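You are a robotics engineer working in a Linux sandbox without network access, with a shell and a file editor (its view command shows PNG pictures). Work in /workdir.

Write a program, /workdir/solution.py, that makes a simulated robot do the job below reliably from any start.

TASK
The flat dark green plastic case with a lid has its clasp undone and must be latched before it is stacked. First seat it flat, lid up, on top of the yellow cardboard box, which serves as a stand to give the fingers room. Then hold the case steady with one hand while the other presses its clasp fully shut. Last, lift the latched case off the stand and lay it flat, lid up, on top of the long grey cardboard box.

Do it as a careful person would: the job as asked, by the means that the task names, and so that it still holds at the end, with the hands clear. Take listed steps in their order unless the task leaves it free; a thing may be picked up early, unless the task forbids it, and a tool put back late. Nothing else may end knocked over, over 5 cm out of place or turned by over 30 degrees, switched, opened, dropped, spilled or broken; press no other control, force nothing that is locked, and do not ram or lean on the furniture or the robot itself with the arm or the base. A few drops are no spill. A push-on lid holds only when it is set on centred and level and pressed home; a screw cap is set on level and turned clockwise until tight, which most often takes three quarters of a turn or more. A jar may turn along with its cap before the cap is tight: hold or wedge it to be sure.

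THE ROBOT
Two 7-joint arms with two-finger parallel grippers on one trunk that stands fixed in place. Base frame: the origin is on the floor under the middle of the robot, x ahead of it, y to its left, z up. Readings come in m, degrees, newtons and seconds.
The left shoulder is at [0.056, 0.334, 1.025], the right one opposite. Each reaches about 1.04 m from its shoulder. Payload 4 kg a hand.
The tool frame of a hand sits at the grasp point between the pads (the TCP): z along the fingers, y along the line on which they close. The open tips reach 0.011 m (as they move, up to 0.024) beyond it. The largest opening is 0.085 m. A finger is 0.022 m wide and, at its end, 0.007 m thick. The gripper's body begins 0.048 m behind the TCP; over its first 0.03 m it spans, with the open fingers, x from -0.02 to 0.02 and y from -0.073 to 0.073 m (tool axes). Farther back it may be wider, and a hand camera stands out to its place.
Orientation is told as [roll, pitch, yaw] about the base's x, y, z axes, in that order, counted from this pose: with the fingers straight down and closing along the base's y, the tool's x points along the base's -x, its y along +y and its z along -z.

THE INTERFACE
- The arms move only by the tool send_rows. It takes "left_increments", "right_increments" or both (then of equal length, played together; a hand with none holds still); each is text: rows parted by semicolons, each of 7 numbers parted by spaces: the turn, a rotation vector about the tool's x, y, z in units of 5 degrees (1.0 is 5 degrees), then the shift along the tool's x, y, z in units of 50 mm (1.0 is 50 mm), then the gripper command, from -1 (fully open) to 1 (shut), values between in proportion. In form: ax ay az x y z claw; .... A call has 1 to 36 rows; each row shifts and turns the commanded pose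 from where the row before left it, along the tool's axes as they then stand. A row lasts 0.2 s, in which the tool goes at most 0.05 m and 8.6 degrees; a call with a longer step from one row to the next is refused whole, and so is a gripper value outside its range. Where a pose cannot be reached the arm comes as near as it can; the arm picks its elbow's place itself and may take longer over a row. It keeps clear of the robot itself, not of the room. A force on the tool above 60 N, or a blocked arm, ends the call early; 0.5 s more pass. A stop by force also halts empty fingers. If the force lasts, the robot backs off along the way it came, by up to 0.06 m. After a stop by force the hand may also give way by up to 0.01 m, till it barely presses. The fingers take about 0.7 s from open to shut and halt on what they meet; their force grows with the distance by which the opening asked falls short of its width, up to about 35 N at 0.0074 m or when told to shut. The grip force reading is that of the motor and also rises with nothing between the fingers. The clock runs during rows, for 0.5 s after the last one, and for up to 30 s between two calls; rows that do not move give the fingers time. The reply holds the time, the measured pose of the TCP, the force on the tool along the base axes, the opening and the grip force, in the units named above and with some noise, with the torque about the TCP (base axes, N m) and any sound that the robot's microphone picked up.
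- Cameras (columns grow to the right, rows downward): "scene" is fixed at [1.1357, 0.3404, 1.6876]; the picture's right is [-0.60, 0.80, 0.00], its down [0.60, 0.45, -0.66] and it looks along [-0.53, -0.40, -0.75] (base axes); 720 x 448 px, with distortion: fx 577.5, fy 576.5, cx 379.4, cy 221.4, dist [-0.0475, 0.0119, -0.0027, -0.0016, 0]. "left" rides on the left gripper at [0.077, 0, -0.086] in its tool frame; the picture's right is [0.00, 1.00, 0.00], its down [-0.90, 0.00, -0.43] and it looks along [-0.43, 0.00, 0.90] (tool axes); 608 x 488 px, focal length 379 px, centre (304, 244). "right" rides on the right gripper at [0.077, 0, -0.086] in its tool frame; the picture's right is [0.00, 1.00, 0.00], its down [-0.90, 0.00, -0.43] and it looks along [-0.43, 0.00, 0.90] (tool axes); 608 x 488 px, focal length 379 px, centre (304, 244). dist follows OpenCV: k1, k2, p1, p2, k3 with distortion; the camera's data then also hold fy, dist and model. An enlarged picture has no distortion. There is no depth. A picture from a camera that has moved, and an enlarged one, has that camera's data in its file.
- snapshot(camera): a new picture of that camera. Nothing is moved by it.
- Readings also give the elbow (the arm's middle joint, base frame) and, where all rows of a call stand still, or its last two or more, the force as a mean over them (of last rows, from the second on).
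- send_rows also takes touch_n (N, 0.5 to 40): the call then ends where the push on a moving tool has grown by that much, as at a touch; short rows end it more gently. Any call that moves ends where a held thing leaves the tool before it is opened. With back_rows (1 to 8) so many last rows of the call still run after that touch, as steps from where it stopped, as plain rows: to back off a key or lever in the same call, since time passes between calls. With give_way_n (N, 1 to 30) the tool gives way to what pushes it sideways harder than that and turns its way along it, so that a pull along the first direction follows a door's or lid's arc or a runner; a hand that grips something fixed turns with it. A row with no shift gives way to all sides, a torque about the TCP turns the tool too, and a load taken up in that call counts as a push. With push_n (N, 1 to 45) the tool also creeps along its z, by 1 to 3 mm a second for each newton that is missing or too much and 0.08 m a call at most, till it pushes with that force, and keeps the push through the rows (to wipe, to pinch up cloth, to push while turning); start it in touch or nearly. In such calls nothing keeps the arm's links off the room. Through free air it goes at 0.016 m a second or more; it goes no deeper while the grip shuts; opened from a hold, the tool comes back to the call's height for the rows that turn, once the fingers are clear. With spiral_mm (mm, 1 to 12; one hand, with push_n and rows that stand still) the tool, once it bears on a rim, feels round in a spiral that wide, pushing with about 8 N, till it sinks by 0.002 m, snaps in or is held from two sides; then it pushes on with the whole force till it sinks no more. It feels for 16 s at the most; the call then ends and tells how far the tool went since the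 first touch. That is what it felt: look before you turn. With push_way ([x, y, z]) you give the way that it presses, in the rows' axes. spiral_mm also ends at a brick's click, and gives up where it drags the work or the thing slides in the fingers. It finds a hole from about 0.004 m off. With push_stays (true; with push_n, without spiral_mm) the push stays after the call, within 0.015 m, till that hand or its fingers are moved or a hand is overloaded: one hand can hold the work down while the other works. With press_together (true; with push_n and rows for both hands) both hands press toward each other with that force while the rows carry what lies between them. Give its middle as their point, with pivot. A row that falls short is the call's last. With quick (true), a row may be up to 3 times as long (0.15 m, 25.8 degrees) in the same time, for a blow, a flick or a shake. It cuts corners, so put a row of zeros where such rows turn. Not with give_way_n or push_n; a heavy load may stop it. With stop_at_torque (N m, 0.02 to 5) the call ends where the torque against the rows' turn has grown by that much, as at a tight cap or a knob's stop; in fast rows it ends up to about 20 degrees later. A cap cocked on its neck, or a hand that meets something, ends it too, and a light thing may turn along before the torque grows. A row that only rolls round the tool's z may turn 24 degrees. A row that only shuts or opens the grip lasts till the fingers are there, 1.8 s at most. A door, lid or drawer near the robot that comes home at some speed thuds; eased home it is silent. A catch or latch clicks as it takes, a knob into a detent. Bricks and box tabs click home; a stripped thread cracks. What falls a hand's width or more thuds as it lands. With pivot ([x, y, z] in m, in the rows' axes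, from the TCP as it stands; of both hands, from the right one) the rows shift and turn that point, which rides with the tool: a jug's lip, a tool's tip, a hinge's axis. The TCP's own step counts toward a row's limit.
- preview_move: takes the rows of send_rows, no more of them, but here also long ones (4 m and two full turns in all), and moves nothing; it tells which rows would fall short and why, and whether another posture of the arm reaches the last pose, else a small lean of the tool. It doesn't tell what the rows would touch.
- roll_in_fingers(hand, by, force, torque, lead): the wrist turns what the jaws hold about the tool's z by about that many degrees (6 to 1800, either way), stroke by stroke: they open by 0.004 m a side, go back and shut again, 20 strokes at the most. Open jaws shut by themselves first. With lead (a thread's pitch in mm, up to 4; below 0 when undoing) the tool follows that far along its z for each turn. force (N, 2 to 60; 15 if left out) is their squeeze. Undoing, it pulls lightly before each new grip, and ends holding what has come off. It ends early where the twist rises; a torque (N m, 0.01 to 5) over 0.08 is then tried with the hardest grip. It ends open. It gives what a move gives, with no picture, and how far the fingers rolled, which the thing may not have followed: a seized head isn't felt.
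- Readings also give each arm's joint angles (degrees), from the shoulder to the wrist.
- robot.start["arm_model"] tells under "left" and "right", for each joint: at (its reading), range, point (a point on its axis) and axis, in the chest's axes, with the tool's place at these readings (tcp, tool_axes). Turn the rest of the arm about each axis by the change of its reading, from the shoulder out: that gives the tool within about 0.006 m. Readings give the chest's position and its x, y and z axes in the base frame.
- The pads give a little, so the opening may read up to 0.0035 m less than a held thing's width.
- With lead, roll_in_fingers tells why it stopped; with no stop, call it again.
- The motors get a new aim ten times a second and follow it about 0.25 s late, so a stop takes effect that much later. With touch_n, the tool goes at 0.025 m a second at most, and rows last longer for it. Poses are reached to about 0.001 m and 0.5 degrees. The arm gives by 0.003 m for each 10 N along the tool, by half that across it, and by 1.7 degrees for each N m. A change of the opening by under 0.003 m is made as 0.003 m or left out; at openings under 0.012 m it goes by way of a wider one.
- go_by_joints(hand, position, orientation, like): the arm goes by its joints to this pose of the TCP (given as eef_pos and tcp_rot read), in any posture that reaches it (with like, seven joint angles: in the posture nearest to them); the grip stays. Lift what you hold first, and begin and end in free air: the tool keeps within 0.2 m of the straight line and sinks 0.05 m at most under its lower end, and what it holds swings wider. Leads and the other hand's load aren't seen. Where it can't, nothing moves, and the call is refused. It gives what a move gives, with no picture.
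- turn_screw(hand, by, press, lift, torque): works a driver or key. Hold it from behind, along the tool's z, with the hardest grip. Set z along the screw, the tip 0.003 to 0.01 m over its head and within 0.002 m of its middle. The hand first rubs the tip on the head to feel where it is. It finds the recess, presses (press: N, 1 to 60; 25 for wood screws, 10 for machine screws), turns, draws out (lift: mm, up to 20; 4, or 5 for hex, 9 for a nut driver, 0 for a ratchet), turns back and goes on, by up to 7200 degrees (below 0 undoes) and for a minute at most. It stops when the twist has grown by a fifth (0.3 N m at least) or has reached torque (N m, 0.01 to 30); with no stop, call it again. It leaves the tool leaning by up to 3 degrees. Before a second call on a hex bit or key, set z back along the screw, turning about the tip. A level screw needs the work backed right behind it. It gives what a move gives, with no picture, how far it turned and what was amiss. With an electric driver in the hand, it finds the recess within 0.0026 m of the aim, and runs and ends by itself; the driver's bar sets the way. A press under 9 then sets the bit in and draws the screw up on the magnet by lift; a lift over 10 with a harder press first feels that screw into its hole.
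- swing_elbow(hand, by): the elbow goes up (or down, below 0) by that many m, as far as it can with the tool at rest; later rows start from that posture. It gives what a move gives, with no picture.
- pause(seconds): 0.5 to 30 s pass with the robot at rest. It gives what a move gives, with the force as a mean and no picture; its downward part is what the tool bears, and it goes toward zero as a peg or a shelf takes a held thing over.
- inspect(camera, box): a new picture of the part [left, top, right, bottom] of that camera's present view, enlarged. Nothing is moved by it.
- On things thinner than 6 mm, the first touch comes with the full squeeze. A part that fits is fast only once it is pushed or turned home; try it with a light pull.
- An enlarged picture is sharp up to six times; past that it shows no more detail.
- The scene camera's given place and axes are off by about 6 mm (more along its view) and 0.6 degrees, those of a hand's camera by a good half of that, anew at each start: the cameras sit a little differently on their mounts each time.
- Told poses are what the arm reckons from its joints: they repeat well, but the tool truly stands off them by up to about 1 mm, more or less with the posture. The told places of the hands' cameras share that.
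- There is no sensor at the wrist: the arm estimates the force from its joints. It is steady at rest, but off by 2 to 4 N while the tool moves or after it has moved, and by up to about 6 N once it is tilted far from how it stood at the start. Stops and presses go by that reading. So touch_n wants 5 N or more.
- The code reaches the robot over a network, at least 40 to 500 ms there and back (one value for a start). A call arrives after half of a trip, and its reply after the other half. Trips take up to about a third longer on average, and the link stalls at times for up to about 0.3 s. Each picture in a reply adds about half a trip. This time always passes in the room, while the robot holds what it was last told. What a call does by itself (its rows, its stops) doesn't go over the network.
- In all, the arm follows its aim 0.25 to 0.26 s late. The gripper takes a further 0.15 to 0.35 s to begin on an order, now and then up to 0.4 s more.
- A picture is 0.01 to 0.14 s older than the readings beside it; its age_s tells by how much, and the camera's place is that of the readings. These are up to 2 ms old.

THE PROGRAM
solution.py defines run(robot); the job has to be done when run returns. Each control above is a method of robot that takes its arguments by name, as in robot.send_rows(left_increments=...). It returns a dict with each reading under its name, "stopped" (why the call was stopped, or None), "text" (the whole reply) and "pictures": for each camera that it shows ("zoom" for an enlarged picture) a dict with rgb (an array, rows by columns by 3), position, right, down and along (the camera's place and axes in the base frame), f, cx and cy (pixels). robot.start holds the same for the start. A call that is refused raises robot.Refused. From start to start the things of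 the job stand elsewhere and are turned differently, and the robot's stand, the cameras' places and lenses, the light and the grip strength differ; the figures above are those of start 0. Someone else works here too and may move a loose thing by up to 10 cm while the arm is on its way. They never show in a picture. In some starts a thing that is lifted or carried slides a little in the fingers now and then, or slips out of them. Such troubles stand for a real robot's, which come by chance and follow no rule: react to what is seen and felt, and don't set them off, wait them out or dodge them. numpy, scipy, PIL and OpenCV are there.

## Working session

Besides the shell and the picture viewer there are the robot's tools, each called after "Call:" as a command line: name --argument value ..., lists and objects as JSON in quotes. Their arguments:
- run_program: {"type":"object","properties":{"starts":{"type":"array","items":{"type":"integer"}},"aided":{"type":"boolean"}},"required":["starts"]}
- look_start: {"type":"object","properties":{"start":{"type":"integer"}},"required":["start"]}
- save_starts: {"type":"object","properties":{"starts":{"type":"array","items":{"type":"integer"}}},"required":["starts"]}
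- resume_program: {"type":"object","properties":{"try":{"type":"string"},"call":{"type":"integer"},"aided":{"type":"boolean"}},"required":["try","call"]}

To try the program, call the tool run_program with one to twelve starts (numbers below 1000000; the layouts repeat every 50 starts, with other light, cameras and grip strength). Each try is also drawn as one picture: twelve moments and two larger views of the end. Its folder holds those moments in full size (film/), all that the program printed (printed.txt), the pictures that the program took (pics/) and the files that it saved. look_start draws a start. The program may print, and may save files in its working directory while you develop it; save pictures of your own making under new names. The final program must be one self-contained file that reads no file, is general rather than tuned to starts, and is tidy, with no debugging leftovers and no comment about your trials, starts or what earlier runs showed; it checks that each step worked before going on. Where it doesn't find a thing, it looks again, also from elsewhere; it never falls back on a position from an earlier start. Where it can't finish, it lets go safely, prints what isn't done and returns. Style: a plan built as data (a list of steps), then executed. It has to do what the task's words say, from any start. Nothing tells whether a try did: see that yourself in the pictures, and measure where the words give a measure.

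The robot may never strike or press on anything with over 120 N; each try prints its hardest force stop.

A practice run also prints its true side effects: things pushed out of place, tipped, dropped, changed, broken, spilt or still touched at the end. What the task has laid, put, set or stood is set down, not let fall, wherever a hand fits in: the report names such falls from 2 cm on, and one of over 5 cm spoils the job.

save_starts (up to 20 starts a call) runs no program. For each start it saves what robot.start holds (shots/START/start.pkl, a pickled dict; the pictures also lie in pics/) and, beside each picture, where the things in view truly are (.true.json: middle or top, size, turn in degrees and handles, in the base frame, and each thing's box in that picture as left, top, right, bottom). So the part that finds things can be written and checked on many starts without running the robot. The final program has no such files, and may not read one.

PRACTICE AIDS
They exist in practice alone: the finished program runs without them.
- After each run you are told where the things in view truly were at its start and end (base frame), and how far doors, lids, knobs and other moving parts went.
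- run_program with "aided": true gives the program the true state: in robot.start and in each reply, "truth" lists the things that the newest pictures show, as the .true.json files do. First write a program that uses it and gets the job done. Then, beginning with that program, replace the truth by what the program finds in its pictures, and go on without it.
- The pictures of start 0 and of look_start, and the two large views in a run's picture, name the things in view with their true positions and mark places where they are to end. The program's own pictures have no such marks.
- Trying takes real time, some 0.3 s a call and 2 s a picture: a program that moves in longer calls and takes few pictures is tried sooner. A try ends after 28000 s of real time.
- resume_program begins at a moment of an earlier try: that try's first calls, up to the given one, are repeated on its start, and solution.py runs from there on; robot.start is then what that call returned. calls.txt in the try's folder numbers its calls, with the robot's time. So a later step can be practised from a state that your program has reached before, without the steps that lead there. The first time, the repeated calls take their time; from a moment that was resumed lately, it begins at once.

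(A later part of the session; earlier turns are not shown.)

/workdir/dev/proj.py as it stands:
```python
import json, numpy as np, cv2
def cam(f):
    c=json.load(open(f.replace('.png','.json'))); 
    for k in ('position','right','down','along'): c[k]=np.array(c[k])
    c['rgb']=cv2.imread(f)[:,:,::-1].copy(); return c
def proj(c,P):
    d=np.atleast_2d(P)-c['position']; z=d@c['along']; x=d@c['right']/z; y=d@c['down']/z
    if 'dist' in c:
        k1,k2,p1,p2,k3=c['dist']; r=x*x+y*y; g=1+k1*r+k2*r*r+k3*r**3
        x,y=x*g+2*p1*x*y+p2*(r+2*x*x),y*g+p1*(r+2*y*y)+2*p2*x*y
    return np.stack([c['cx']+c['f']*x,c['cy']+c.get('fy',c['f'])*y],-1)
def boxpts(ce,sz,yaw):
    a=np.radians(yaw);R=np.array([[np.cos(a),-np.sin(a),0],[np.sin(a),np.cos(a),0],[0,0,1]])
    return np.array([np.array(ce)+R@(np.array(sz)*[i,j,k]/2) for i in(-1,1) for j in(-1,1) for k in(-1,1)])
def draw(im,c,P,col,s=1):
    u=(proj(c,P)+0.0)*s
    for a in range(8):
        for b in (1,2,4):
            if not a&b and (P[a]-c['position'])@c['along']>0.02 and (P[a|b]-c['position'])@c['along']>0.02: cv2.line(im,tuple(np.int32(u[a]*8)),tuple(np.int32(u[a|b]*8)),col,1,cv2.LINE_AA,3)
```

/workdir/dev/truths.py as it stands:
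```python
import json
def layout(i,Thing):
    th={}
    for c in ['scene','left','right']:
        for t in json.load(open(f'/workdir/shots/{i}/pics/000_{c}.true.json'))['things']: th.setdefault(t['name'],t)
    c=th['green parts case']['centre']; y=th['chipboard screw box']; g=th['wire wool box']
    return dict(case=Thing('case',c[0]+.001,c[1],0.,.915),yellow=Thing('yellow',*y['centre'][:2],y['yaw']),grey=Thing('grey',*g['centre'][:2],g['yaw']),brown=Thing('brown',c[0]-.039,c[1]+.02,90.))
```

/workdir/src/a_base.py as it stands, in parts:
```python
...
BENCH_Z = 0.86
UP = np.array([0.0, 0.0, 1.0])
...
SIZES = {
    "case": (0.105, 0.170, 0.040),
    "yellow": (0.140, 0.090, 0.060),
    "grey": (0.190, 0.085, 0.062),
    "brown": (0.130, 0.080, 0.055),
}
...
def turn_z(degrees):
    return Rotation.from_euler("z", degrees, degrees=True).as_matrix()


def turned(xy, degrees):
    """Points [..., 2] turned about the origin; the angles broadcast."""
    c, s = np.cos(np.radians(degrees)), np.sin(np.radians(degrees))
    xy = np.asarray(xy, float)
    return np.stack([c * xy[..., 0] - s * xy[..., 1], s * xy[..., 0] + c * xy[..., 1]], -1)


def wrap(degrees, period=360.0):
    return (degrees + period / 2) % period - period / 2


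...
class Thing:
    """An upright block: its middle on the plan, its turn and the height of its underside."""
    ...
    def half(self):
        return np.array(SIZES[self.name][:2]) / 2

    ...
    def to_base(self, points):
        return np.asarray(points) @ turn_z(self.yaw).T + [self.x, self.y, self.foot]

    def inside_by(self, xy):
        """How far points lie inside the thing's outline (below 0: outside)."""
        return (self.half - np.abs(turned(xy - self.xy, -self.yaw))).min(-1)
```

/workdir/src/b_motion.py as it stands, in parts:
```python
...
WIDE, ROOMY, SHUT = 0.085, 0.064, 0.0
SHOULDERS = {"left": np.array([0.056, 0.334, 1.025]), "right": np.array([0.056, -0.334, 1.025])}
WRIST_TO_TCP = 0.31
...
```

```bash
cd /workdir; cat > dev/data.py <<'EOF'
import pickle,glob,json,numpy as np
NAMES={'chipboard screw box':'yellow','wire wool box':'grey','coach bolt box':'brown','green parts case':'case'}
def truth_of(tr,Thing,turned,wrap):
    out={}
    for t in tr:
        n=NAMES.get(t['name'])
        if n=='case':
            yaw=wrap(t['yaw']+90); out[n]=Thing('case',*(np.array(t['centre'][:2])+turned([0.001,0],yaw)),yaw,t['centre'][2]-0.015); out['tilt']=t['tilt']
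        elif n: out[n]=Thing(n,*t['centre'][:2],t['yaw'])
        if t['name']=='green case clasp': out['clasp']=t['now']
    return out
def runs(pat='runs/01[23]_*'):
    for f in sorted(glob.glob(f'/workdir/{pat}/looks.pkl')):
        yield f.split('/')[-2],pickle.load(open(f,'rb'))
EOF
cat > dev/s1.py <<'EOF'
import sys; sys.path.insert(0,'dev')
exec(open('src/a_base.py').read())
from data import *
from proj import proj
from truths import layout
def med(p,P):
    p={**p,**{k:np.array(p[k]) for k in('position','right','down','along')}}
    u=proj(p,P).round().astype(int); h,w=p['rgb'].shape[:2]; ok=(u[:,0]>=0)&(u[:,0]<w)&(u[:,1]>=0)&(u[:,1]<h)
    return np.median(p['rgb'][u[ok,1],u[ok,0]],0) if ok.mean()>0.3 else np.full(3,np.nan)
g=np.stack(np.meshgrid(np.linspace(-.8,.8,15),np.linspace(-.8,.8,15)),-1).reshape(-1,2)
def top(t,gg=g): return t.to_base(np.c_[gg*t.half,np.full(len(gg),SIZES[t.name][2])])
B=np.c_[g*[0.13,0.55]+[0.76,-0.05],np.full(len(g),0.86)]
def f(c,b): l=np.log(c+4)-np.log(b+4); return '%5.2f %5.2f %5.2f'%(l.mean(),l[0]-l[1],(l[0]+l[1])/2-l[2])
def show(name,p,T):
    b=med(p,B); l=np.log(b+4)
    print(name.ljust(16),b.astype(int),'| Y',f(med(p,top(T['yellow'])),b),'| G',f(med(p,top(T['grey'])),b),'| C',f(med(p,top(T['case'],g*[1,.3]+[0,.6])),b),'| L',f(med(p,top(T['case'],g*[.7,.3]+[0,-.3])),b))
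for name,L in runs():
    T={}
    for l in L[:3]: T.update(truth_of(l['truth'],Thing,turned,wrap))
    show(name+' L',L[1]['pictures']['left'],T); show('   scene',L[0]['pictures']['scene'],T)
print(L[1]['pictures']['left'].keys(),L[0]['pictures']['scene'].keys())
EOF
python3 dev/s1.py 2>/dev/null; python3 - <<'EOF'
import sys; sys.path.insert(0,'/workdir/dev')
from data import *
import cv2
ims=[cv2.resize(L[1]['pictures']['left']['rgb'],None,fx=0.62,fy=0.62,interpolation=cv2.INTER_AREA) for n,L in runs()]
cv2.imwrite('/workdir/dev/a.png',np.vstack([np.hstack(ims[i:i+4]) for i in range(0,16,4)])[:,:,::-1])
EOF
```

```text
012_start0 L     [206 159 114] | Y -0.22  0.03  0.76 | G -0.13 -0.11 -0.23 | C -1.07 -0.10 -0.22 | L -1.04 -0.10 -0.24
   scene         [228 186 142] | Y -0.17  0.03  0.67 | G -0.14 -0.09 -0.20 | C -0.74 -0.22 -0.15 | L -0.91 -0.09 -0.23
012_start1 L     [217 185 137] | Y -0.20  0.03  0.74 | G -0.12 -0.13 -0.26 | C -0.94 -0.10 -0.27 | L -0.99 -0.11 -0.26
   scene         [205 160 112] | Y -0.21  0.04  0.76 | G -0.12 -0.12 -0.24 | C -0.81 -0.26 -0.18 | L -1.05 -0.09 -0.28
012_start2 L     [196 164 118] | Y -0.10  0.05  0.64 | G  0.00 -0.13 -0.32 | C -0.56 -0.21 -0.21 | L -0.81 -0.08 -0.29
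   scene         [212 176 125] | Y -0.16  0.06  0.70 | G  0.06 -0.10 -0.26 | C -0.96 -0.25 -0.13 | L -1.20 -0.08 -0.24
012_start3 L     [246 212 156] | Y -0.14 -0.04  0.60 | G -0.01 -0.09 -0.21 | C -0.94 -0.07 -0.21 | L -0.83 -0.08 -0.22
   scene         [254 243 179] | Y -0.11 -0.03  0.39 | G  0.01  0.05 -0.10 | C -0.85 -0.04  0.03 | L -1.09  0.13 -0.08
012_start4 L     [177 156 113] | Y -0.08  0.07  0.57 | G  0.05 -0.10 -0.28 | C -0.83 -0.18 -0.11 | L -0.95 -0.04 -0.21
   scene         [212 182 142] | Y -0.15  0.07  0.59 | G  0.01 -0.10 -0.22 | C -1.00 -0.23 -0.05 | L -1.24 -0.06 -0.15
012_start5 L     [214 176 133] | Y -0.19  0.03  0.78 | G -0.07 -0.11 -0.18 | C   nan   nan   nan | L -0.89 -0.11 -0.21
   scene         [249 205 149] | Y -0.19  0.00  0.64 | G -0.08 -0.06 -0.16 | C -0.44 -0.11 -0.12 | L -0.62 -0.04 -0.17
012_start6 L     [194 156 114] | Y -0.20  0.04  0.67 | G  0.03 -0.14 -0.29 | C   nan   nan   nan | L -1.03 -0.08 -0.22
   scene         [195 173 134] | Y -0.19  0.05  0.57 | G -0.02 -0.09 -0.22 | C -1.01 -0.22 -0.08 | L -1.23 -0.06 -0.19
012_start7 L     [252 216 162] | Y -0.16 -0.02  0.55 | G -0.05 -0.04 -0.17 | C -1.12 -0.04 -0.10 | L -0.99 -0.03 -0.17
   scene         [221 188 143] | Y -0.18  0.01  0.57 | G -0.09 -0.06 -0.16 | C -0.95 -0.24 -0.08 | L -1.24 -0.07 -0.20
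013_start10 L    [187 160 109] | Y -0.06  0.05  0.58 | G  0.13 -0.11 -0.33 | C -1.10 -0.08 -0.33 | L -1.08 -0.08 -0.33
   scene         [203 181 136] | Y -0.07  0.05  0.52 | G  0.11 -0.09 -0.24 | C -0.64 -0.13 -0.18 | L -0.75 -0.05 -0.23
013_start11 L    [203 159 112] | Y -0.19  0.03  0.78 | G -0.05 -0.12 -0.19 | C -0.96 -0.09 -0.18 | L -0.88 -0.07 -0.18
   scene         [249 204 143] | Y -0.19  0.02  0.60 | G -0.06 -0.08 -0.23 | C -0.73 -0.18 -0.13 | L -0.94 -0.05 -0.21
013_start52 L    [193 175 132] | Y -0.10  0.06  0.61 | G  0.05 -0.11 -0.30 | C -0.68 -0.22 -0.21 | L -0.84 -0.10 -0.28
   scene         [193 176 141] | Y -0.21  0.05  0.71 | G -0.02 -0.10 -0.21 | C -1.02 -0.29 -0.11 | L -1.23 -0.13 -0.22
013_start54 L    [218 175 128] | Y -0.18  0.04  0.75 | G -0.00 -0.12 -0.23 | C -1.19 -0.11 -0.26 | L -0.90 -0.07 -0.17
   scene         [236 203 153] | Y -0.28  0.06  0.73 | G -0.05 -0.11 -0.22 | C -0.95 -0.21 -0.06 | L -1.19 -0.05 -0.18
013_start55 L    [176 145 119] | Y -0.18  0.03  0.78 | G -0.07 -0.12 -0.17 | C   nan   nan   nan | L -0.94 -0.14 -0.23
   scene         [197 156 114] | Y -0.12  0.04  0.64 | G -0.01 -0.11 -0.24 | C -0.93 -0.29 -0.17 | L -1.19 -0.11 -0.27
013_start57 L    [241 193 133] | Y -0.16  0.01  0.62 | G -0.10 -0.08 -0.21 | C -1.04 -0.06 -0.19 | L -1.01 -0.06 -0.22
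   scene         [239 202 142] | Y -0.14  0.03  0.53 | G -0.11 -0.06 -0.19 | C -0.55 -0.15 -0.15 | L -0.82 -0.06 -0.23
013_start8 L     [193 155 123] | Y -0.21  0.05  0.74 | G -0.06 -0.11 -0.20 | C -0.77 -0.22 -0.16 | L -0.85 -0.10 -0.23
   scene         [238 191 147] | Y -0.21  0.06  0.62 | G -0.09 -0.09 -0.19 | C -0.75 -0.18 -0.14 | L -0.90 -0.08 -0.21
013_start9 L     [202 174 143] | Y -0.17  0.05  0.75 | G -0.04 -0.11 -0.18 | C -0.76 -0.22 -0.11 | L -0.88 -0.10 -0.19
   scene         [234 209 172] | Y -0.26  0.05  0.74 | G -0.08 -0.10 -0.17 | C -0.81 -0.21 -0.11 | L -1.03 -0.10 -0.20
dict_keys(['position', 'right', 'down', 'along', 'f', 'cx', 'cy', 'age_s', 'rgb']) dict_keys(['position', 'right', 'down', 'along', 'f', 'cx', 'cy', 'fy', 'dist', 'model', 'age_s', 'rgb'])
```

View /workdir/dev/a.png

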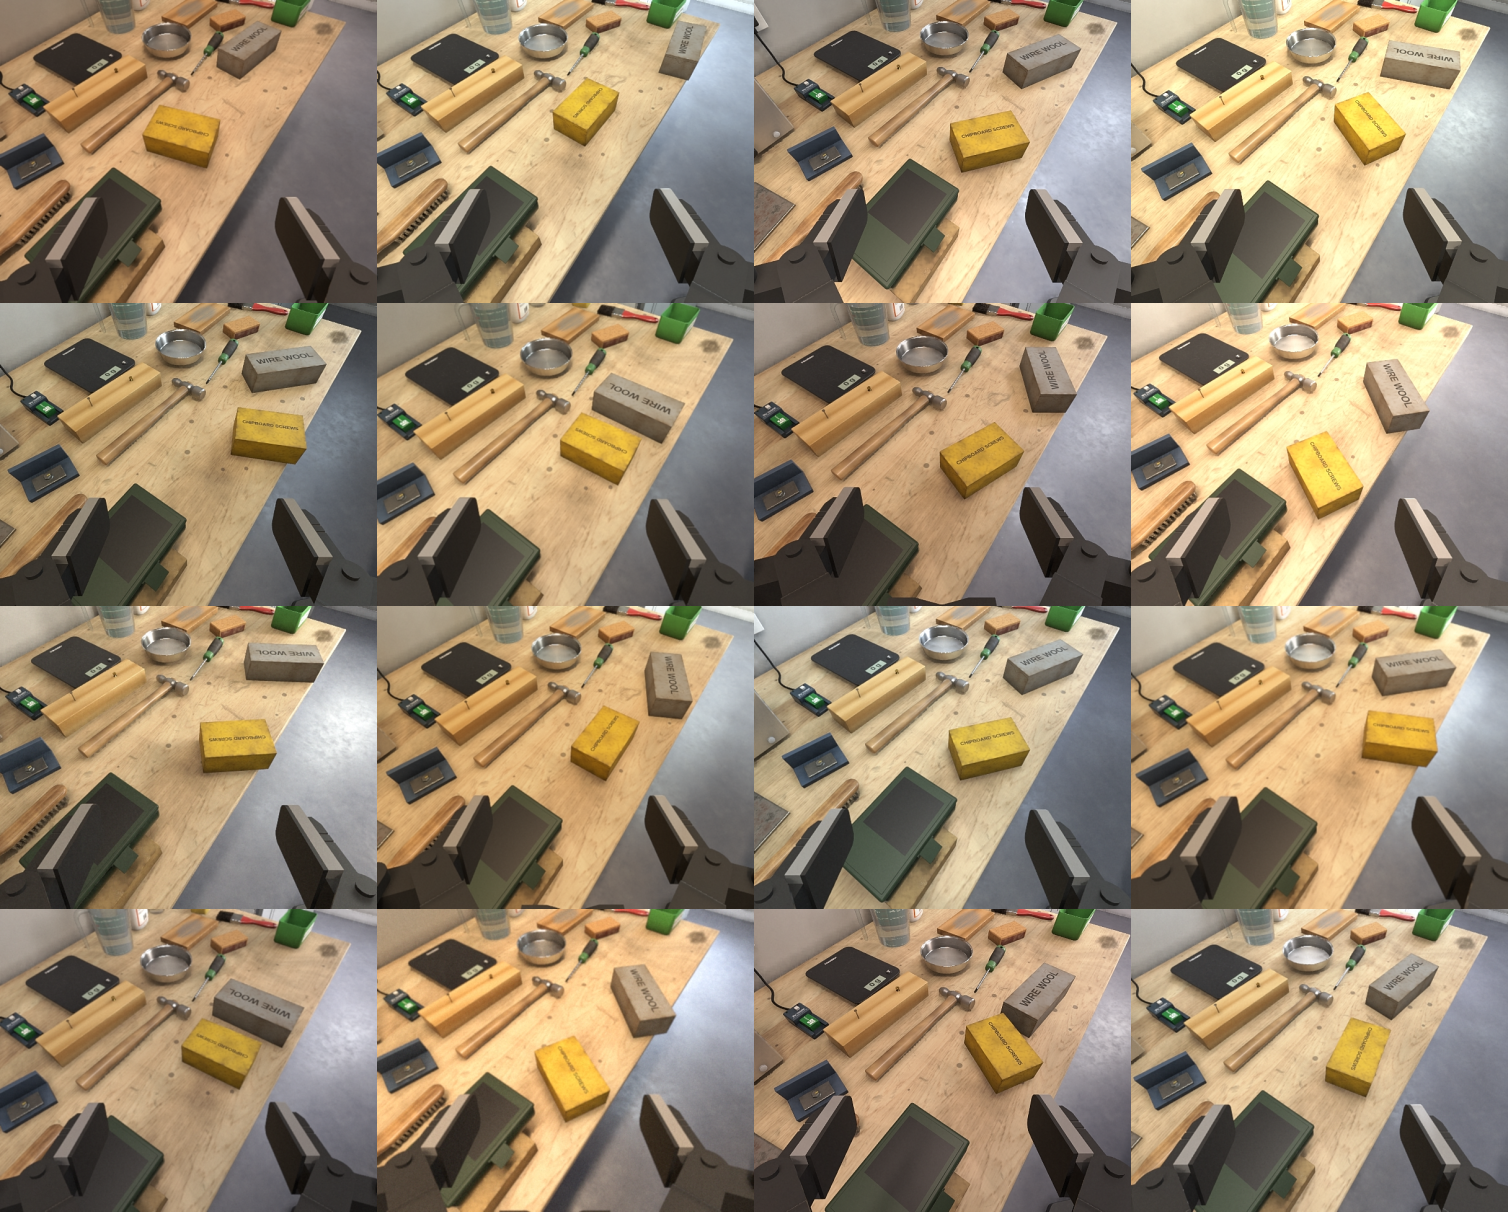

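```bash
cd /workdir; cat > src/d_view.py <<'EOF'
# ---------------------------------------------------------------- pictures

# Blocks that enclose a hand, in its tool frame: (x from, to, y from, to, z from, to).
HAND_BLOCKS = [(-0.023, 0.023, -0.076, 0.076, -0.10, -0.045), (-0.046, 0.046, -0.046, 0.046, -0.36, -0.07),
               (-0.058, 0.105, -0.024, 0.024, -0.12, -0.07), (0.0, 0.088, -0.05, 0.05, -0.17, -0.13)]
CORNERS = np.array([(i, j, k) for i in (0, 1) for j in (0, 1) for k in (0, 1)])
EDGES = [(a, a | bit) for a in range(8) for bit in (1, 2, 4) if not a & bit]


def block_corners(block):
    low, high = np.array(block[::2]), np.array(block[1::2])
    return low + CORNERS * (high - low)


def corners_of(thing, margin=0.0):
    (a, b), height = thing.half + margin, SIZES[thing.name][2]
    return thing.to_base(block_corners((-a, a, -b, b, -margin, height + margin)))


def robot_outline(hands, camera):
    """Convex point sets that enclose what a camera may see of the robot."""
    parts = []
    for hand in ("left", "right"):
        position, axes = hands.pose(hand)
        inner = hands.opening(hand) / 2
        tip = 0.026 - 0.013 * (2 * inner / WIDE) ** 2
        blocks = []
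        for side in (-1, 1):
            blocks.append((-0.013, 0.013, side * (inner - 0.002), side * (inner + 0.017), tip - 0.045, tip))
            blocks.append((-0.022, 0.022, side * (inner - 0.006), side * (inner + 0.034), -0.07, tip - 0.042))
        if camera != hand:
            blocks += HAND_BLOCKS
            joints = (position - WRIST_TO_TCP * axes[:, 2], hands.reading[hand + "_elbow"], SHOULDERS[hand])
            knobs = [joint + 0.06 * np.vstack([np.eye(3), -np.eye(3), 1.16 * (CORNERS - 0.5)]) for joint in joints]
            parts += [np.vstack(knobs[:2]), np.vstack(knobs[1:])]
        parts += [position + block_corners(block) @ axes.T for block in blocks]
    return parts


class View:
    """One picture with its camera. Colours are told as logarithms, counted from the bench's colour."""

    def __init__(self, picture, robot_parts):
        self.camera = picture
        self.position = np.array(picture["position"], float)
        self.axes = np.column_stack([picture[key] for key in ("right", "down", "along")])
        self.rgb = picture["rgb"].astype(np.float32)
        self.clear = self.clear_of(robot_parts, np.ones(self.rgb.shape[:2], np.float32))
        logs = np.log(cv2.GaussianBlur(self.rgb, (0, 0), 0.9) + 4)
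        tones = logs @ np.array([[1 / 3, 1, 0.5], [1 / 3, -1, 0.5], [1 / 3, 0, -1]], np.float32)
        self.tones = tones - self.bench_tone(tones)

    def bench_tone(self, tones):
        """The commonest colour of the worktop in front of the robot: brightness, redness, yellowness."""
        x, y = np.meshgrid(np.arange(0.55, 1.0, 0.008), np.arange(-0.7, 0.7, 0.008))
        pixels = self.project(np.stack([x, y, np.full_like(x, BENCH_Z)], -1))
        seen = sample(tones, pixels)[sample(self.clear, pixels) > 0.99]
        if len(seen) < 50:
            return np.zeros(3, np.float32)
        bright = seen[seen[:, 0] >= np.median(seen[:, 0])]
        tone = np.median(bright, axis=0)
        for _ in range(4):
            tone = np.median(seen[np.argsort((((seen - tone) / (0.2, 0.04, 0.07)) ** 2).sum(1))[:len(seen) // 3]], axis=0)
        return tone

    def project(self, points):
        local = (points - self.position) @ self.axes
        x, y = np.moveaxis(local[..., :2] / np.maximum(local[..., 2:], 0.005), -1, 0)
        if self.camera.get("dist") is not None:
            k1, k2, p1, p2, k3 = self.camera["dist"]
            r = np.minimum(x * x + y * y, 1.5)
            gain = 1 + r * (k1 + r * (k2 + r * k3))
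            x, y = x * gain + 2 * p1 * x * y + p2 * (r + 2 * x * x), y * gain + 2 * p2 * x * y + p1 * (r + 2 * y * y)
        c = self.camera
        return np.stack([c["cx"] + c["f"] * x, c["cy"] + c.get("fy", c["f"]) * y], -1) - 0.5

    def clear_of(self, parts, clear=None):
        """A map that is 0 where the robot or one of these convex parts covers the picture."""
        clear = (self.clear if clear is None else clear).copy()
        for points in parts:
            if ((points - self.position) @ self.axes[:, 2]).max() > 0.02:
                pixels = np.clip(self.project(points), -5000, 5000)
                cv2.fillConvexPoly(clear, cv2.convexHull(np.int32(pixels.round())), 0.0)
        return clear


def sample(image, pixels):
    """The image at these pixels, 0 outside it."""
    flat = pixels.reshape(-1, pixels.shape[-2], 2).astype(np.float32)
    return cv2.remap(image, flat, None, cv2.INTER_LINEAR).reshape(pixels.shape[:-1] + image.shape[2:])


EOF
cat >> dev/data.py <<'EOF'
class FakeHands:
    def __init__(s,reading,tool_axes):
        if isinstance(reading,str):
            import ast; r={}
            for line in reading.split('\n'):
                if ': [' in line or '_width' in line:
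                    k,v=line.split(': ',1)
                    try: r[k]=ast.literal_eval(v)
                    except Exception: pass
            reading=r
        s.reading=reading; s.ta=tool_axes
    def pose(s,h): return np.array(s.reading[h+'_eef_pos'],float),s.ta(*s.reading[h+'_tcp_rot'])
    def opening(s,h): return s.reading[h+'_grip_width']
EOF
cat > dev/s2.py <<'EOF'
import sys; sys.path.insert(0,'dev')
exec(''.join(open('src/'+f).read() for f in('a_base.py','b_motion.py','d_view.py')))
from data import *
import collections
S=collections.defaultdict(list); rng=np.random.default_rng(0); shown=[]
for name,L in runs():
    T={}
    for l in L[:4]: T.update({k:v for k,v in truth_of(l['truth'],Thing,turned,wrap).items() if k not in T})
    for l in L:
        T.update(truth_of(l['truth'],Thing,turned,wrap))
        for cam,p in l['pictures'].items():
            if cam!='left' or l['tag'] in('start',): continue
            v=View(p,robot_outline(FakeHands(l['reading'],tool_axes),cam))
            if name=='013_start9' and l['tag'] in('case','pick-before','yellow-over','hold-gripped','press-above','grey-target'): shown.append((v.rgb*(0.55+0.45*v.clear[...,None])+(1-v.clear[...,None])*[60,0,60]))
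            things=[T[n] for n in SIZES]
            for t in things:
                cl=v.clear_of([corners_of(o,0.012) for o in things if o is not t and (o.name=='case' or (t.name!='case' and np.linalg.norm(o.xy-v.position[:2])<np.linalg.norm(t.xy-v.position[:2])))])
                H=SIZES[t.name][2]; g=rng.uniform(-.85,.85,(60,2))
                faces={'top':np.c_[g*t.half,np.full(60,H)]}
                for ax in(0,1):
                    for sg in(-1,1):
                        n=np.zeros(3); n[ax]=sg; P=np.zeros((60,3)); P[:,ax]=sg*t.half[ax]; P[:,1-ax]=g[:,0]*t.half[1-ax]; P[:,2]=H/2+g[:,1]*H*.35
                        d=v.position-t.to_base(P.mean(0)); 
                        if (turn_z(t.yaw)@n)@d/np.linalg.norm(d)>0.3: faces[f'side{ax}']=P
                for k,P in faces.items():
                    u=v.project(t.to_base(P))[None]; ok=sample(cl,u)[0]>.99; c=sample(v.tones,u)[0]
                    key=t.name+' '+k[:4]
                    if key=='case top':
                        S['case label'].append(c[ok&(P[:,1]<0.01)&(P[:,1]>-0.055)&(abs(P[:,0])<0.03)]); S['case green'].append(c[ok&(P[:,1]>0.04)])
                    else: S[key].append(c[ok])
            cl=v.clear_of([corners_of(o,0.012) for o in things])
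            for k,(a,b) in dict(bench=(0.64,0.8),floor=(0.3,0.5)).items():
                u=v.project(np.c_[rng.uniform(a,b,200),rng.uniform(-.55,.35,200),np.full(200,.86)])[None]; S[k].append(sample(v.tones,u)[0][sample(cl,u)[0]>.99])
for k in sorted(S):
    c=np.vstack(S[k]); print(k.ljust(12),len(c),*[np.percentile(c[:,i],[2,16,50,84,98]).round(2) for i in range(3)])
cv2.imwrite('dev/a.png',cv2.resize(np.vstack([np.hstack(shown[:3]),np.hstack(shown[-3:])]).clip(0,255).astype(np.uint8)[:,:,::-1],None,fx=.8,fy=.8,interpolation=cv2.INTER_AREA))
EOF
python3 dev/s2.py
```

```text
bench        15589 [-0.31 -0.13 -0.02  0.06  0.13] [-0.04 -0.01  0.01  0.04  0.07] [-0.05 -0.02  0.01  0.06  0.1 ]
brown side   408 [-1.29 -0.83 -0.68 -0.55 -0.41] [-0.1   0.08  0.12  0.14  0.16] [-0.23  0.24  0.28  0.32  0.37]
brown top    1617 [-1.02 -0.45 -0.21 -0.11  0.03] [-0.09  0.04  0.06  0.09  0.19] [-0.06  0.15  0.18  0.22  0.26]
case green   4619 [-0.99 -0.94 -0.88 -0.81 -0.69] [-0.3  -0.27 -0.24 -0.2  -0.11] [-0.18 -0.15 -0.13 -0.11 -0.07]
case label   6059 [-1.25 -1.18 -1.1  -1.01 -0.89] [-0.13 -0.11 -0.09 -0.07  0.02] [-0.29 -0.26 -0.24 -0.21 -0.16]
case side    12727 [-1.91 -1.69 -1.45 -1.02 -0.66] [-0.32 -0.26 -0.19 -0.07  0.07] [-0.18 -0.13 -0.05  0.08  0.43]
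floor        8311 [-0.78 -0.51 -0.28  0.07  0.27] [-0.23 -0.2  -0.16 -0.14 -0.04] [-0.52 -0.45 -0.39 -0.35 -0.3 ]
grey side    17249 [-1.06 -0.91 -0.75 -0.64 -0.54] [-0.07 -0.03 -0.    0.03  0.13] [-0.16 -0.1  -0.04  0.02  0.08]
grey top     17436 [-0.58 -0.3  -0.15 -0.07  0.02] [-0.13 -0.11 -0.09 -0.07  0.03] [-0.27 -0.23 -0.2  -0.16 -0.1 ]
yellow side  8267 [-1.23 -1.12 -1.02 -0.91 -0.77] [0.08 0.13 0.16 0.19 0.27] [0.47 0.84 1.   1.16 1.26]
yellow top   6852 [-0.58 -0.32 -0.26 -0.21 -0.08] [0.   0.04 0.06 0.07 0.11] [0.41 0.61 0.72 0.79 0.85]
```

View /workdir/dev/a.png

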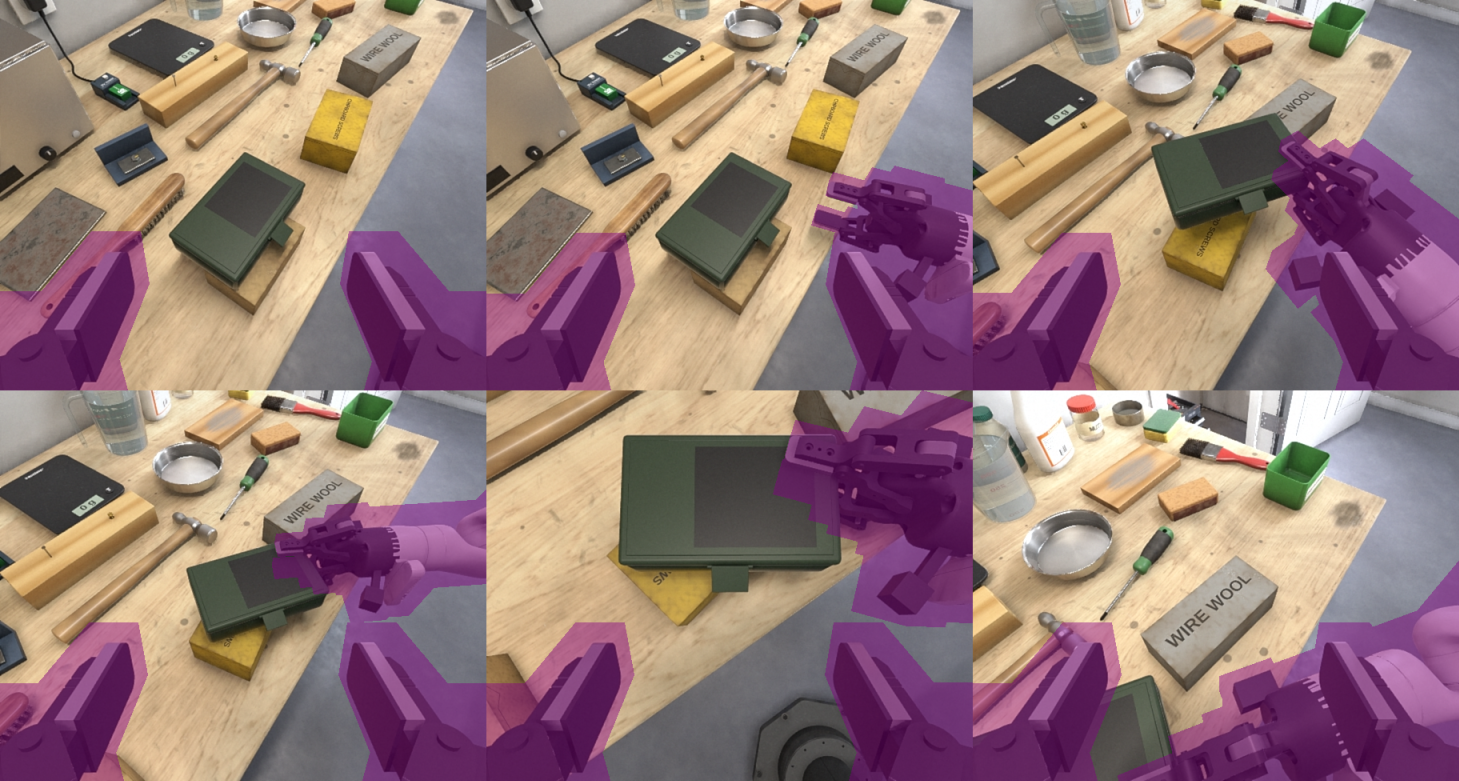

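```bash
cd /workdir; cat > src/e_find.py <<'EOF'
# ---------------------------------------------------------------- finding the things

# Brightness, redness and yellowness against the bench, each with its spread.
PALETTE = {
    "bench": ((-0.05, 0.01, 0.01), (0.25, 0.04, 0.06)),
    "floor": ((-0.40, -0.17, -0.42), (0.45, 0.06, 0.08)),
    "yellow top": ((-0.25, 0.05, 0.68), (0.20, 0.06, 0.15)),
    "yellow side": ((-0.90, 0.15, 0.95), (0.35, 0.08, 0.25)),
    "grey top": ((-0.13, -0.085, -0.20), (0.20, 0.05, 0.055)),
    "grey side": ((-0.72, 0.00, -0.06), (0.25, 0.055, 0.085)),
    "brown top": ((-0.25, 0.06, 0.18), (0.22, 0.045, 0.055)),
    "brown side": ((-0.70, 0.12, 0.28), (0.25, 0.05, 0.075)),
    "case top": ((-0.85, -0.22, -0.13), (0.25, 0.065, 0.07)),
    "case top label": ((-1.05, -0.08, -0.23), (0.25, 0.055, 0.06)),
    "case side": ((-1.45, -0.18, -0.06), (0.35, 0.09, 0.11)),
}
OTHER_COLOURS = 3.0  # weight of all that is not in the palette
WORK_AREA = (0.44, 1.0, -0.76, 0.56)
GRID = 0.004
ROUNDING = {"case": 0.0012}


def colour_share(view, part):
    """For each pixel, how likely it shows a part whose name begins so."""
    if view.densities is None:
        view.densities = {name: np.exp(-0.5 * (((view.tones - np.float32(mean)) / np.float32(spread)) ** 2).sum(-1))
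                          / np.float32(np.prod(spread)) for name, (mean, spread) in PALETTE.items()}
    own = sum(density for name, density in view.densities.items() if name.startswith(part))
    return own / (sum(view.densities.values()) + OTHER_COLOURS)


def search(view, clear, name, foot, area=WORK_AREA, yaws=np.arange(-90.0, 90.0, 4.0)):
    """Where the thing's footprint fits the colours best, and how well (1: wholly)."""
    reach = int(np.linalg.norm(SIZES[name][:2]) / 2 / GRID) + 4
    xs, ys = (np.arange(low - reach * GRID, high + reach * GRID + 1e-6, GRID) for low, high in (area[:2], area[2:]))
    x, y = np.meshgrid(xs, ys, indexing="ij")
    footprint = np.ones(x.shape, np.float32)
    for share, part in ((1.0, name + " top"), (0.55, name), (0.1, name)):
        pixels = view.project(np.stack([x, y, np.full_like(x, foot + share * SIZES[name][2])], -1))
        footprint = np.minimum(footprint, sample((2 * colour_share(view, part) - 1) * clear, pixels))
    footprint = cv2.morphologyEx(footprint, cv2.MORPH_CLOSE, np.ones((3, 3), np.uint8))
    offsets = np.stack(np.meshgrid(*[GRID * np.arange(-reach, reach + 1)] * 2, indexing="ij"), -1)
    best = (-np.inf, None)
    for yaw in yaws:
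        depth = Thing(name, 0.0, 0.0, yaw).inside_by(offsets)
        inside = np.clip(depth / GRID + 0.5, 0, 1).astype(np.float32)
        ring = np.float32((depth < -0.004) & (depth > -0.016))
        score = cv2.matchTemplate(footprint, inside / inside.sum(), cv2.TM_CCORR)
        score -= cv2.matchTemplate(np.maximum(footprint, 0), ring / ring.sum(), cv2.TM_CCORR)
        i, j = np.unravel_index(np.argmax(score), score.shape)
        if score[i, j] > best[0]:
            best = (score[i, j], Thing(name, xs[i + reach], ys[j + reach], yaw, foot))
    return best[1], float(best[0])


def edge_points(view, thing):
    """Points on those edges of the thing that face the camera, and the edges' directions."""
    corners = corners_of(thing, -ROUNDING.get(thing.name, 0.0))
    local = np.append(turned(view.position[:2] - thing.xy, -thing.yaw), view.position[2] - thing.foot)
    facing = np.array([local < (*-thing.half, 0), local > (*thing.half, SIZES[thing.name][2])])
    points, ways = [], []
    for a, b in EDGES:
        faces = sum(facing[CORNERS[a, axis], axis] for axis in range(3) if CORNERS[a, axis] == CORNERS[b, axis])
        if faces == 1 or (faces == 2 and thing.name not in ROUNDING):
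            length = np.linalg.norm(corners[b] - corners[a])
            way = (corners[b] - corners[a]) / length
            along = np.arange(0.006, length - 0.005, 0.0025)
            points.append(corners[a] + along[:, None] * way)
            ways.append(np.tile(way, (len(along), 1)))
    return np.vstack(points), np.vstack(ways)


def fit_edges(view, clear, thing):
    """Moves the thing till its edges lie on those of the picture. Also tells which share of them is confirmed."""
    across = np.arange(-24, 24.01, 0.25)
    confirmed = 0.0
    for shift, turn, blur in ((0.001, 0.6, 1.3), (0.0003, 0.2, 0.8)):
        points, ways = edge_points(view, thing)
        pixels = view.project(points)
        tangent = view.project(points + 0.001 * ways) - pixels
        normal = tangent[:, ::-1] * (1, -1) / np.linalg.norm(tangent, axis=1, keepdims=True)
        strips = pixels[:, None] + across[None, :, None] * normal[:, None]
        profile = cv2.GaussianBlur(sample(view.rgb, strips), (0, 0), sigmaX=4 * blur, sigmaY=1.0)
        contrast = np.linalg.norm(np.gradient(profile, 0.25, axis=1), axis=-1) / (profile.mean(-1) + 40)
        seen = cv2.erode(sample(clear, strips), np.ones((1, 17), np.uint8)) > 0.99
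        strength = np.where(seen, contrast / (contrast + 0.08), 0.12)
        motions = ([shift, 0, 0], [0, shift, 0], np.radians(turn) * np.cross(UP, points - [*thing.xy, 0]))
        slope = np.array([((view.project(points + motion) - pixels) * normal).sum(1) for motion in motions])
        steps = np.stack(np.meshgrid(*[np.arange(-8, 9)] * 3), -1).reshape(-1, 3)
        index = np.clip(np.rint((steps @ slope - across[0]) / 0.25), 0, len(across) - 1).astype(int)
        best = np.argmax(strength[np.arange(len(points)), index].sum(1))
        thing = replace(thing, x=thing.x + steps[best, 0] * shift, y=thing.y + steps[best, 1] * shift,
                        yaw=thing.yaw + steps[best, 2] * turn)
        at = (np.arange(len(points)), index[best])
        confirmed = float(np.mean(seen[at] & (contrast[at] > 0.025)))
    return thing, confirmed


EOF
sed -i 's/        self.tones = tones - self.bench_tone(tones)/&\n        self.densities = None/' src/d_view.py
cat > dev/s3.py <<'EOF'
import sys,time; sys.path.insert(0,'dev')
exec(''.join(open('src/'+f).read() for f in('a_base.py','b_motion.py','d_view.py','e_find.py')))
from data import *
import collections
from multiprocessing import Pool
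cv2.setNumThreads(1)
WHAT={'survey':['yellow','grey'],'case':['case','brown','yellow','grey'],'pick-before':['case','brown'],'pick-gripped':['case'],'yellow-lifted':['case','brown'],'yellow-target':['yellow','grey'],'yellow-over':['case','yellow'],'yellow-free':['case','yellow'],'hold-before':['case'],'hold-gripped':['case'],'press-above':['case'],'grey-lifted':['case'],'grey-target':['grey'],'grey-over':['case','grey'],'grey-free':['case','grey']}
def one(f):
    name=f.split('/')[-2]; L=pickle.load(open(f,'rb')); out=[]; T={}
    for l in L[:4]: T.update({k:v for k,v in truth_of(l['truth'],Thing,turned,wrap).items() if k not in T})
    for l in L:
        T.update(truth_of(l['truth'],Thing,turned,wrap))
        if l['tag'] not in WHAT or 'left' not in l['pictures']: continue
        v=View(l['pictures']['left'],robot_outline(FakeHands(l['reading'],tool_axes),'left'))
        for n in WHAT[l['tag']]:
            t=T[n]; t0=time.time()
            cl=v.clear if n=='case' else v.clear_of([corners_of(T['case'],0.004)])
            area=WORK_AREA if n!='brown' else (t.x-.05,t.x+.1,t.y-.1,t.y+.05)
            s,q=search(v,cl,n,t.foot,area); e,c=fit_edges(v,cl,s); P=180
            out.append((name,l['tag'],n,*(s.xy-t.xy)*1e3,wrap(s.yaw-t.yaw,P),q,*(e.xy-t.xy)*1e3,wrap(e.yaw-t.yaw,P),c,time.time()-t0))
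    return out
if __name__=='__main__':
    R=sum(Pool(6).map(one,sorted(glob.glob('/workdir/runs/01[23]_*/looks.pkl'))),[]); pickle.dump(R,open('dev/s3.pkl','wb'))
    G=collections.defaultdict(list)
    for r in R: G[r[1:3]].append(r[3:])
    np.set_printoptions(suppress=True,precision=2,linewidth=200)
    for k,v in G.items():
        v=np.array(v); d0=np.hypot(v[:,0],v[:,1]); d=np.hypot(v[:,4],v[:,5])
        print(f'{k[0]:14}{k[1]:7} n{len(v)} coarse med{np.median(d0):4.1f} max{d0.max():5.1f} yaw{abs(v[:,2]).max():3.0f} q{v[:,3].min():5.2f}/{np.median(v[:,3]):.2f} | fine bias',np.median(v[:,4:7],0).round(1),f'med{np.median(d):4.1f} max{d.max():5.1f} yaw{abs(v[:,6]).max():4.1f} c{v[:,7].min():.2f}/{np.median(v[:,7]):.2f} t{v[:,8].mean():.2f}')
EOF
nproc; time python3 dev/s3.py
```

```text
2
survey        yellow  n16 coarse med 4.5 max  7.6 yaw  3 q 0.73/0.84 | fine bias [-1.1  1.   0.1] med 3.9 max  7.2 yaw 1.4 c0.96/1.00 t1.00
survey        grey    n16 coarse med 6.6 max490.9 yaw 72 q 0.31/0.72 | fine bias [-3.3  0.2 -0.2] med 5.5 max485.1 yaw72.2 c0.16/0.99 t0.59
case          case    n16 coarse med 4.6 max744.3 yaw 90 q 0.04/0.70 | fine bias [-2.   0.8  0. ] med 4.1 max745.1 yaw89.2 c0.23/0.95 t0.84
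case          brown   n16 coarse med35.6 max 60.8 yaw 88 q 0.04/0.09 | fine bias [ 23.4  26.9 -89.6] med36.0 max 54.0 yaw90.0 c0.08/0.48 t0.44
case          yellow  n16 coarse med 5.2 max  7.6 yaw  3 q 0.54/0.82 | fine bias [-0.8  1.7  0.2] med 4.7 max  9.5 yaw 1.4 c0.89/1.00 t0.50
case          grey    n16 coarse med 7.1 max421.8 yaw 72 q 0.24/0.52 | fine bias [-2.   0.9  0.2] med 6.4 max429.2 yaw72.4 c0.51/0.88 t0.56
pick-before   case    n16 coarse med 4.1 max  7.8 yaw  2 q 0.54/0.71 | fine bias [-1.5  0.8  0. ] med 3.7 max  5.9 yaw 1.0 c0.83/0.95 t0.78
pick-before   brown   n16 coarse med35.5 max 51.1 yaw 88 q 0.04/0.09 | fine bias [ 23.   25.9 -89.6] med34.9 max 45.1 yaw90.0 c0.34/0.50 t0.45
pick-gripped  case    n16 coarse med 5.5 max846.8 yaw 10 q 0.00/0.62 | fine bias [-1.3 -2.2  0.4] med 4.2 max854.8 yaw16.4 c0.00/0.76 t0.82
yellow-lifted case    n16 coarse med 5.0 max 10.0 yaw  2 q 0.54/0.62 | fine bias [-1.3 -0.5  0.3] med 3.6 max  7.4 yaw 1.0 c0.63/0.76 t0.84
yellow-lifted brown   n16 coarse med 5.2 max 12.2 yaw  4 q 0.06/0.17 | fine bias [-0.8 -1.   0.4] med 3.6 max 10.4 yaw 1.0 c0.59/0.76 t0.44
yellow-target yellow  n16 coarse med 3.9 max  8.1 yaw  2 q 0.34/0.85 | fine bias [-1.3  0.4  0. ] med 3.4 max  6.5 yaw 0.8 c0.41/1.00 t0.85
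yellow-target grey    n16 coarse med 5.0 max  8.1 yaw  4 q 0.49/0.72 | fine bias [-0.8  1.4 -0.2] med 3.5 max  6.4 yaw 1.2 c0.93/0.99 t0.56
yellow-over   case    n32 coarse med 4.8 max667.9 yaw 71 q 0.00/0.65 | fine bias [-1.2  0.3  0.2] med 3.4 max673.2 yaw77.4 c0.00/0.75 t0.79
yellow-over   yellow  n32 coarse med194.8 max255.6 yaw 86 q 0.00/0.00 | fine bias [-180.4  -12.3  -35.8] med197.5 max264.4 yaw89.4 c0.00/0.01 t0.46
yellow-free   case    n16 coarse med 5.0 max142.8 yaw 33 q 0.01/0.71 | fine bias [-1.7  0.2  0.3] med 3.3 max139.6 yaw33.8 c0.33/0.95 t0.79
yellow-free   yellow  n16 coarse med26.0 max680.6 yaw 77 q 0.00/0.00 | fine bias [-18.9  -4.2 -20.9] med33.7 max667.3 yaw83.4 c0.00/0.10 t0.48
hold-before   case    n13 coarse med 4.6 max 10.2 yaw  2 q 0.60/0.72 | fine bias [-1.4 -0.1  0.4] med 3.3 max  5.3 yaw 1.2 c0.74/0.95 t0.70
hold-gripped  case    n13 coarse med 5.9 max  8.5 yaw  3 q 0.48/0.58 | fine bias [-1.5 -0.4  0.2] med 3.5 max  5.2 yaw 1.4 c0.64/0.73 t0.73
press-above   case    n13 coarse med 3.9 max 10.0 yaw  3 q 0.51/0.60 | fine bias [-1.   0.9  0. ] med 2.8 max  8.4 yaw 1.0 c0.55/0.73 t0.74
grey-lifted   case    n13 coarse med 5.2 max  9.7 yaw  2 q 0.48/0.60 | fine bias [-1.7 -0.6  0. ] med 4.0 max  5.7 yaw 1.0 c0.59/0.79 t0.74
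grey-target   grey    n13 coarse med 4.0 max  7.8 yaw  2 q 0.50/0.69 | fine bias [-1.4  0.   0. ] med 3.3 max  6.2 yaw 0.6 c0.48/0.95 t0.81
grey-over     case    n24 coarse med 5.9 max  9.9 yaw  3 q 0.39/0.59 | fine bias [-1.6  0.   0.4] med 3.7 max  9.4 yaw 1.6 c0.59/0.79 t0.71
grey-over     grey    n24 coarse med48.4 max556.5 yaw 84 q 0.00/0.06 | fine bias [3.1 1.4 1. ] med49.0 max542.2 yaw89.6 c0.00/0.33 t0.47
grey-free     case    n12 coarse med 5.3 max  8.0 yaw  2 q 0.48/0.72 | fine bias [-1.9 -0.6  0.4] med 3.5 max  6.5 yaw 1.2 c0.83/0.99 t0.68
grey-free     grey    n12 coarse med18.6 max379.5 yaw 82 q 0.00/0.03 | fine bias [-2.7  7.1  0.2] med17.3 max372.6 yaw76.2 c0.00/0.31 t0.50
real	0m56.395s
user	1m47.272s
sys	0m2.559s
```

```bash
cd /workdir; python3 - <<'EOF'
import pickle,numpy as np
R=pickle.load(open('dev/s3.pkl','rb'))
for r in R:
    if np.hypot(r[7],r[8])>12 and r[2]!='brown' and not (r[1].split('-')[0]==r[2] and r[1].split('-')[1] in('over','free')): print(r[:3],np.round(r[3:11],2))
import collections
G=collections.defaultdict(list)
for r in R:
    if np.hypot(r[7],r[8])<12 and r[10]>0.6 and r[1] not in('survey','press-above') and (r[1],r[2]) not in(('case','grey'),('case','yellow')): G[r[0]].append(r[7:10])
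for k,v in G.items(): print(k,np.mean(v,0).round(1),np.std(v,0).round(1))
EOF
```

```text
('012_start3', 'survey', 'grey') [-163.    213.     72.      0.31 -158.6   223.4    72.2     0.51]Traceback (most recent call last):
  File "<stdin>", line 4, in <module>
IndexError: list index out of range
```

```bash
cd /workdir; python3 - <<'EOF'
import pickle,numpy as np
R=pickle.load(open('dev/s3.pkl','rb'))
for r in R:
    if np.hypot(r[7],r[8])>12 and r[2]!='brown' and r[1] not in(r[2]+'-over',r[2]+'-free'): print(r[:3],np.round(r[3:11],2).tolist())
import collections
G=collections.defaultdict(list)
for r in R:
    if np.hypot(r[7],r[8])<12 and r[10]>0.6 and r[1] not in('survey','press-above') and (r[1],r[2]) not in(('case','grey'),('case','yellow')): G[r[0]].append(r[7:10])
for k,v in G.items(): print(k,np.mean(v,0).round(1),np.std(v,0).round(1))
EOF
cat > dev/s4.py <<'EOF'
import sys,time; sys.path.insert(0,'dev')
exec(''.join(open('src/'+f).read() for f in('a_base.py','b_motion.py','d_view.py','e_find.py')))
from data import *
ims=[]
for a in sys.argv[1:]:
    run,tag,part=a.split(':'); L=pickle.load(open(f'runs/{run}/looks.pkl','rb')); l=[x for x in L if x['tag']==tag and 'left' in x['pictures']][0]
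    v=View(l['pictures']['left'],robot_outline(FakeHands(l['reading'],tool_axes),'left'))
    print(a,np.median(v.tones.reshape(-1,3),0))
    ims.append(np.vstack([v.rgb,255*np.dstack([colour_share(v,part+' top'),colour_share(v,part),1-v.clear])]))
cv2.imwrite('dev/a.png',cv2.resize(np.hstack(ims).clip(0,255).astype(np.uint8)[:,:,::-1],None,fx=.65,fy=.65,interpolation=cv2.INTER_AREA))
EOF
python3 dev/s4.py 012_start3:survey:grey 012_start3:case:case 012_start7:case:case 013_start9:yellow-lifted:brown
```

```text
('012_start3', 'survey', 'grey') [-163.0, 213.0, 72.0, 0.31, -158.6, 223.4, 72.2, 0.51]
('012_start3', 'case', 'case') [-220.0, -711.0, -90.0, 0.04, -218.0, -712.5, -89.2, 0.23]
('012_start3', 'case', 'grey') [-163.0, 389.0, 72.0, 0.44, -158.6, 398.8, 72.4, 0.51]
('012_start4', 'case', 'grey') [-88.0, -143.0, 46.0, 0.5, -91.4, -141.1, 41.6, 0.55]
('012_start7', 'survey', 'grey') [-112.0, -478.0, -42.0, 0.42, -114.6, -471.4, -42.8, 0.16]
('012_start7', 'pick-gripped', 'case') [182.0, -827.0, -10.0, 0.0, 171.6, -837.4, -16.4, 0.0]
('012_start7', 'yellow-over', 'case') [245.18, -610.43, 53.0, 0.0, 234.78, -620.83, 46.6, 0.0]
('012_start7', 'yellow-over', 'case') [273.18, -609.43, -71.0, 0.0, 262.78, -619.83, -77.4, 0.0]
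('012_start7', 'yellow-free', 'case') [-138.82, 33.57, 33.0, 0.01, -134.82, 36.17, 33.8, 0.33]
('013_start8', 'case', 'grey') [4.0, -21.0, 2.0, 0.63, 5.0, -13.6, 0.0, 0.9]
012_start0 [-5.   3.5  0.3] [1.  1.1 0.3]
012_start1 [-2.  -2.6  0.4] [0.4 0.6 0.3]
012_start2 [-2.3 -1.9 -0.1] [0.7 1.  0.2]
012_start3 [-0.9 -1.   0.7] [0.8 1.  0.4]
012_start4 [-1.5  0.3 -0.3] [0.4 0.6 0.3]
012_start5 [-2.8  2.2 -0.2] [0.8 0.5 0.4]
012_start6 [ 1.5 -3.   0.2] [1.  1.1 0.3]
012_start7 [ 2.9  2.2 -0.1] [0.6 0.5 0.2]
013_start10 [-2.9  3.6 -0.1] [0.6 0.8 0.2]
013_start11 [-1.6 -0.7  0.2] [2.3 2.5 0.5]
013_start52 [-2.8  4.5 -0.2] [0.8 1.  0.2]
013_start54 [-2.4 -1.8 -0. ] [0.8 0.7 0.5]
013_start55 [1.2 1.6 0.9] [1.1 1.  0.3]
013_start57 [ 3.8 -1.1  0.3] [0.5 0.9 0.3]
013_start8 [ 3.1 -3.   0.4] [1.3 1.3 0.4]
013_start9 [0.5 3.1 0.4] [0.6 0.4 0.2]
012_start3:survey:grey [-0.24285412  0.0136724  -0.03232163]
012_start3:case:case [-0.2729373   0.05057515 -0.01261258]
012_start7:case:case [-0.35314202 -0.01179656 -0.04708636]
013_start9:yellow-lifted:brown [-0.41956663 -0.01521532 -0.05103928]
```

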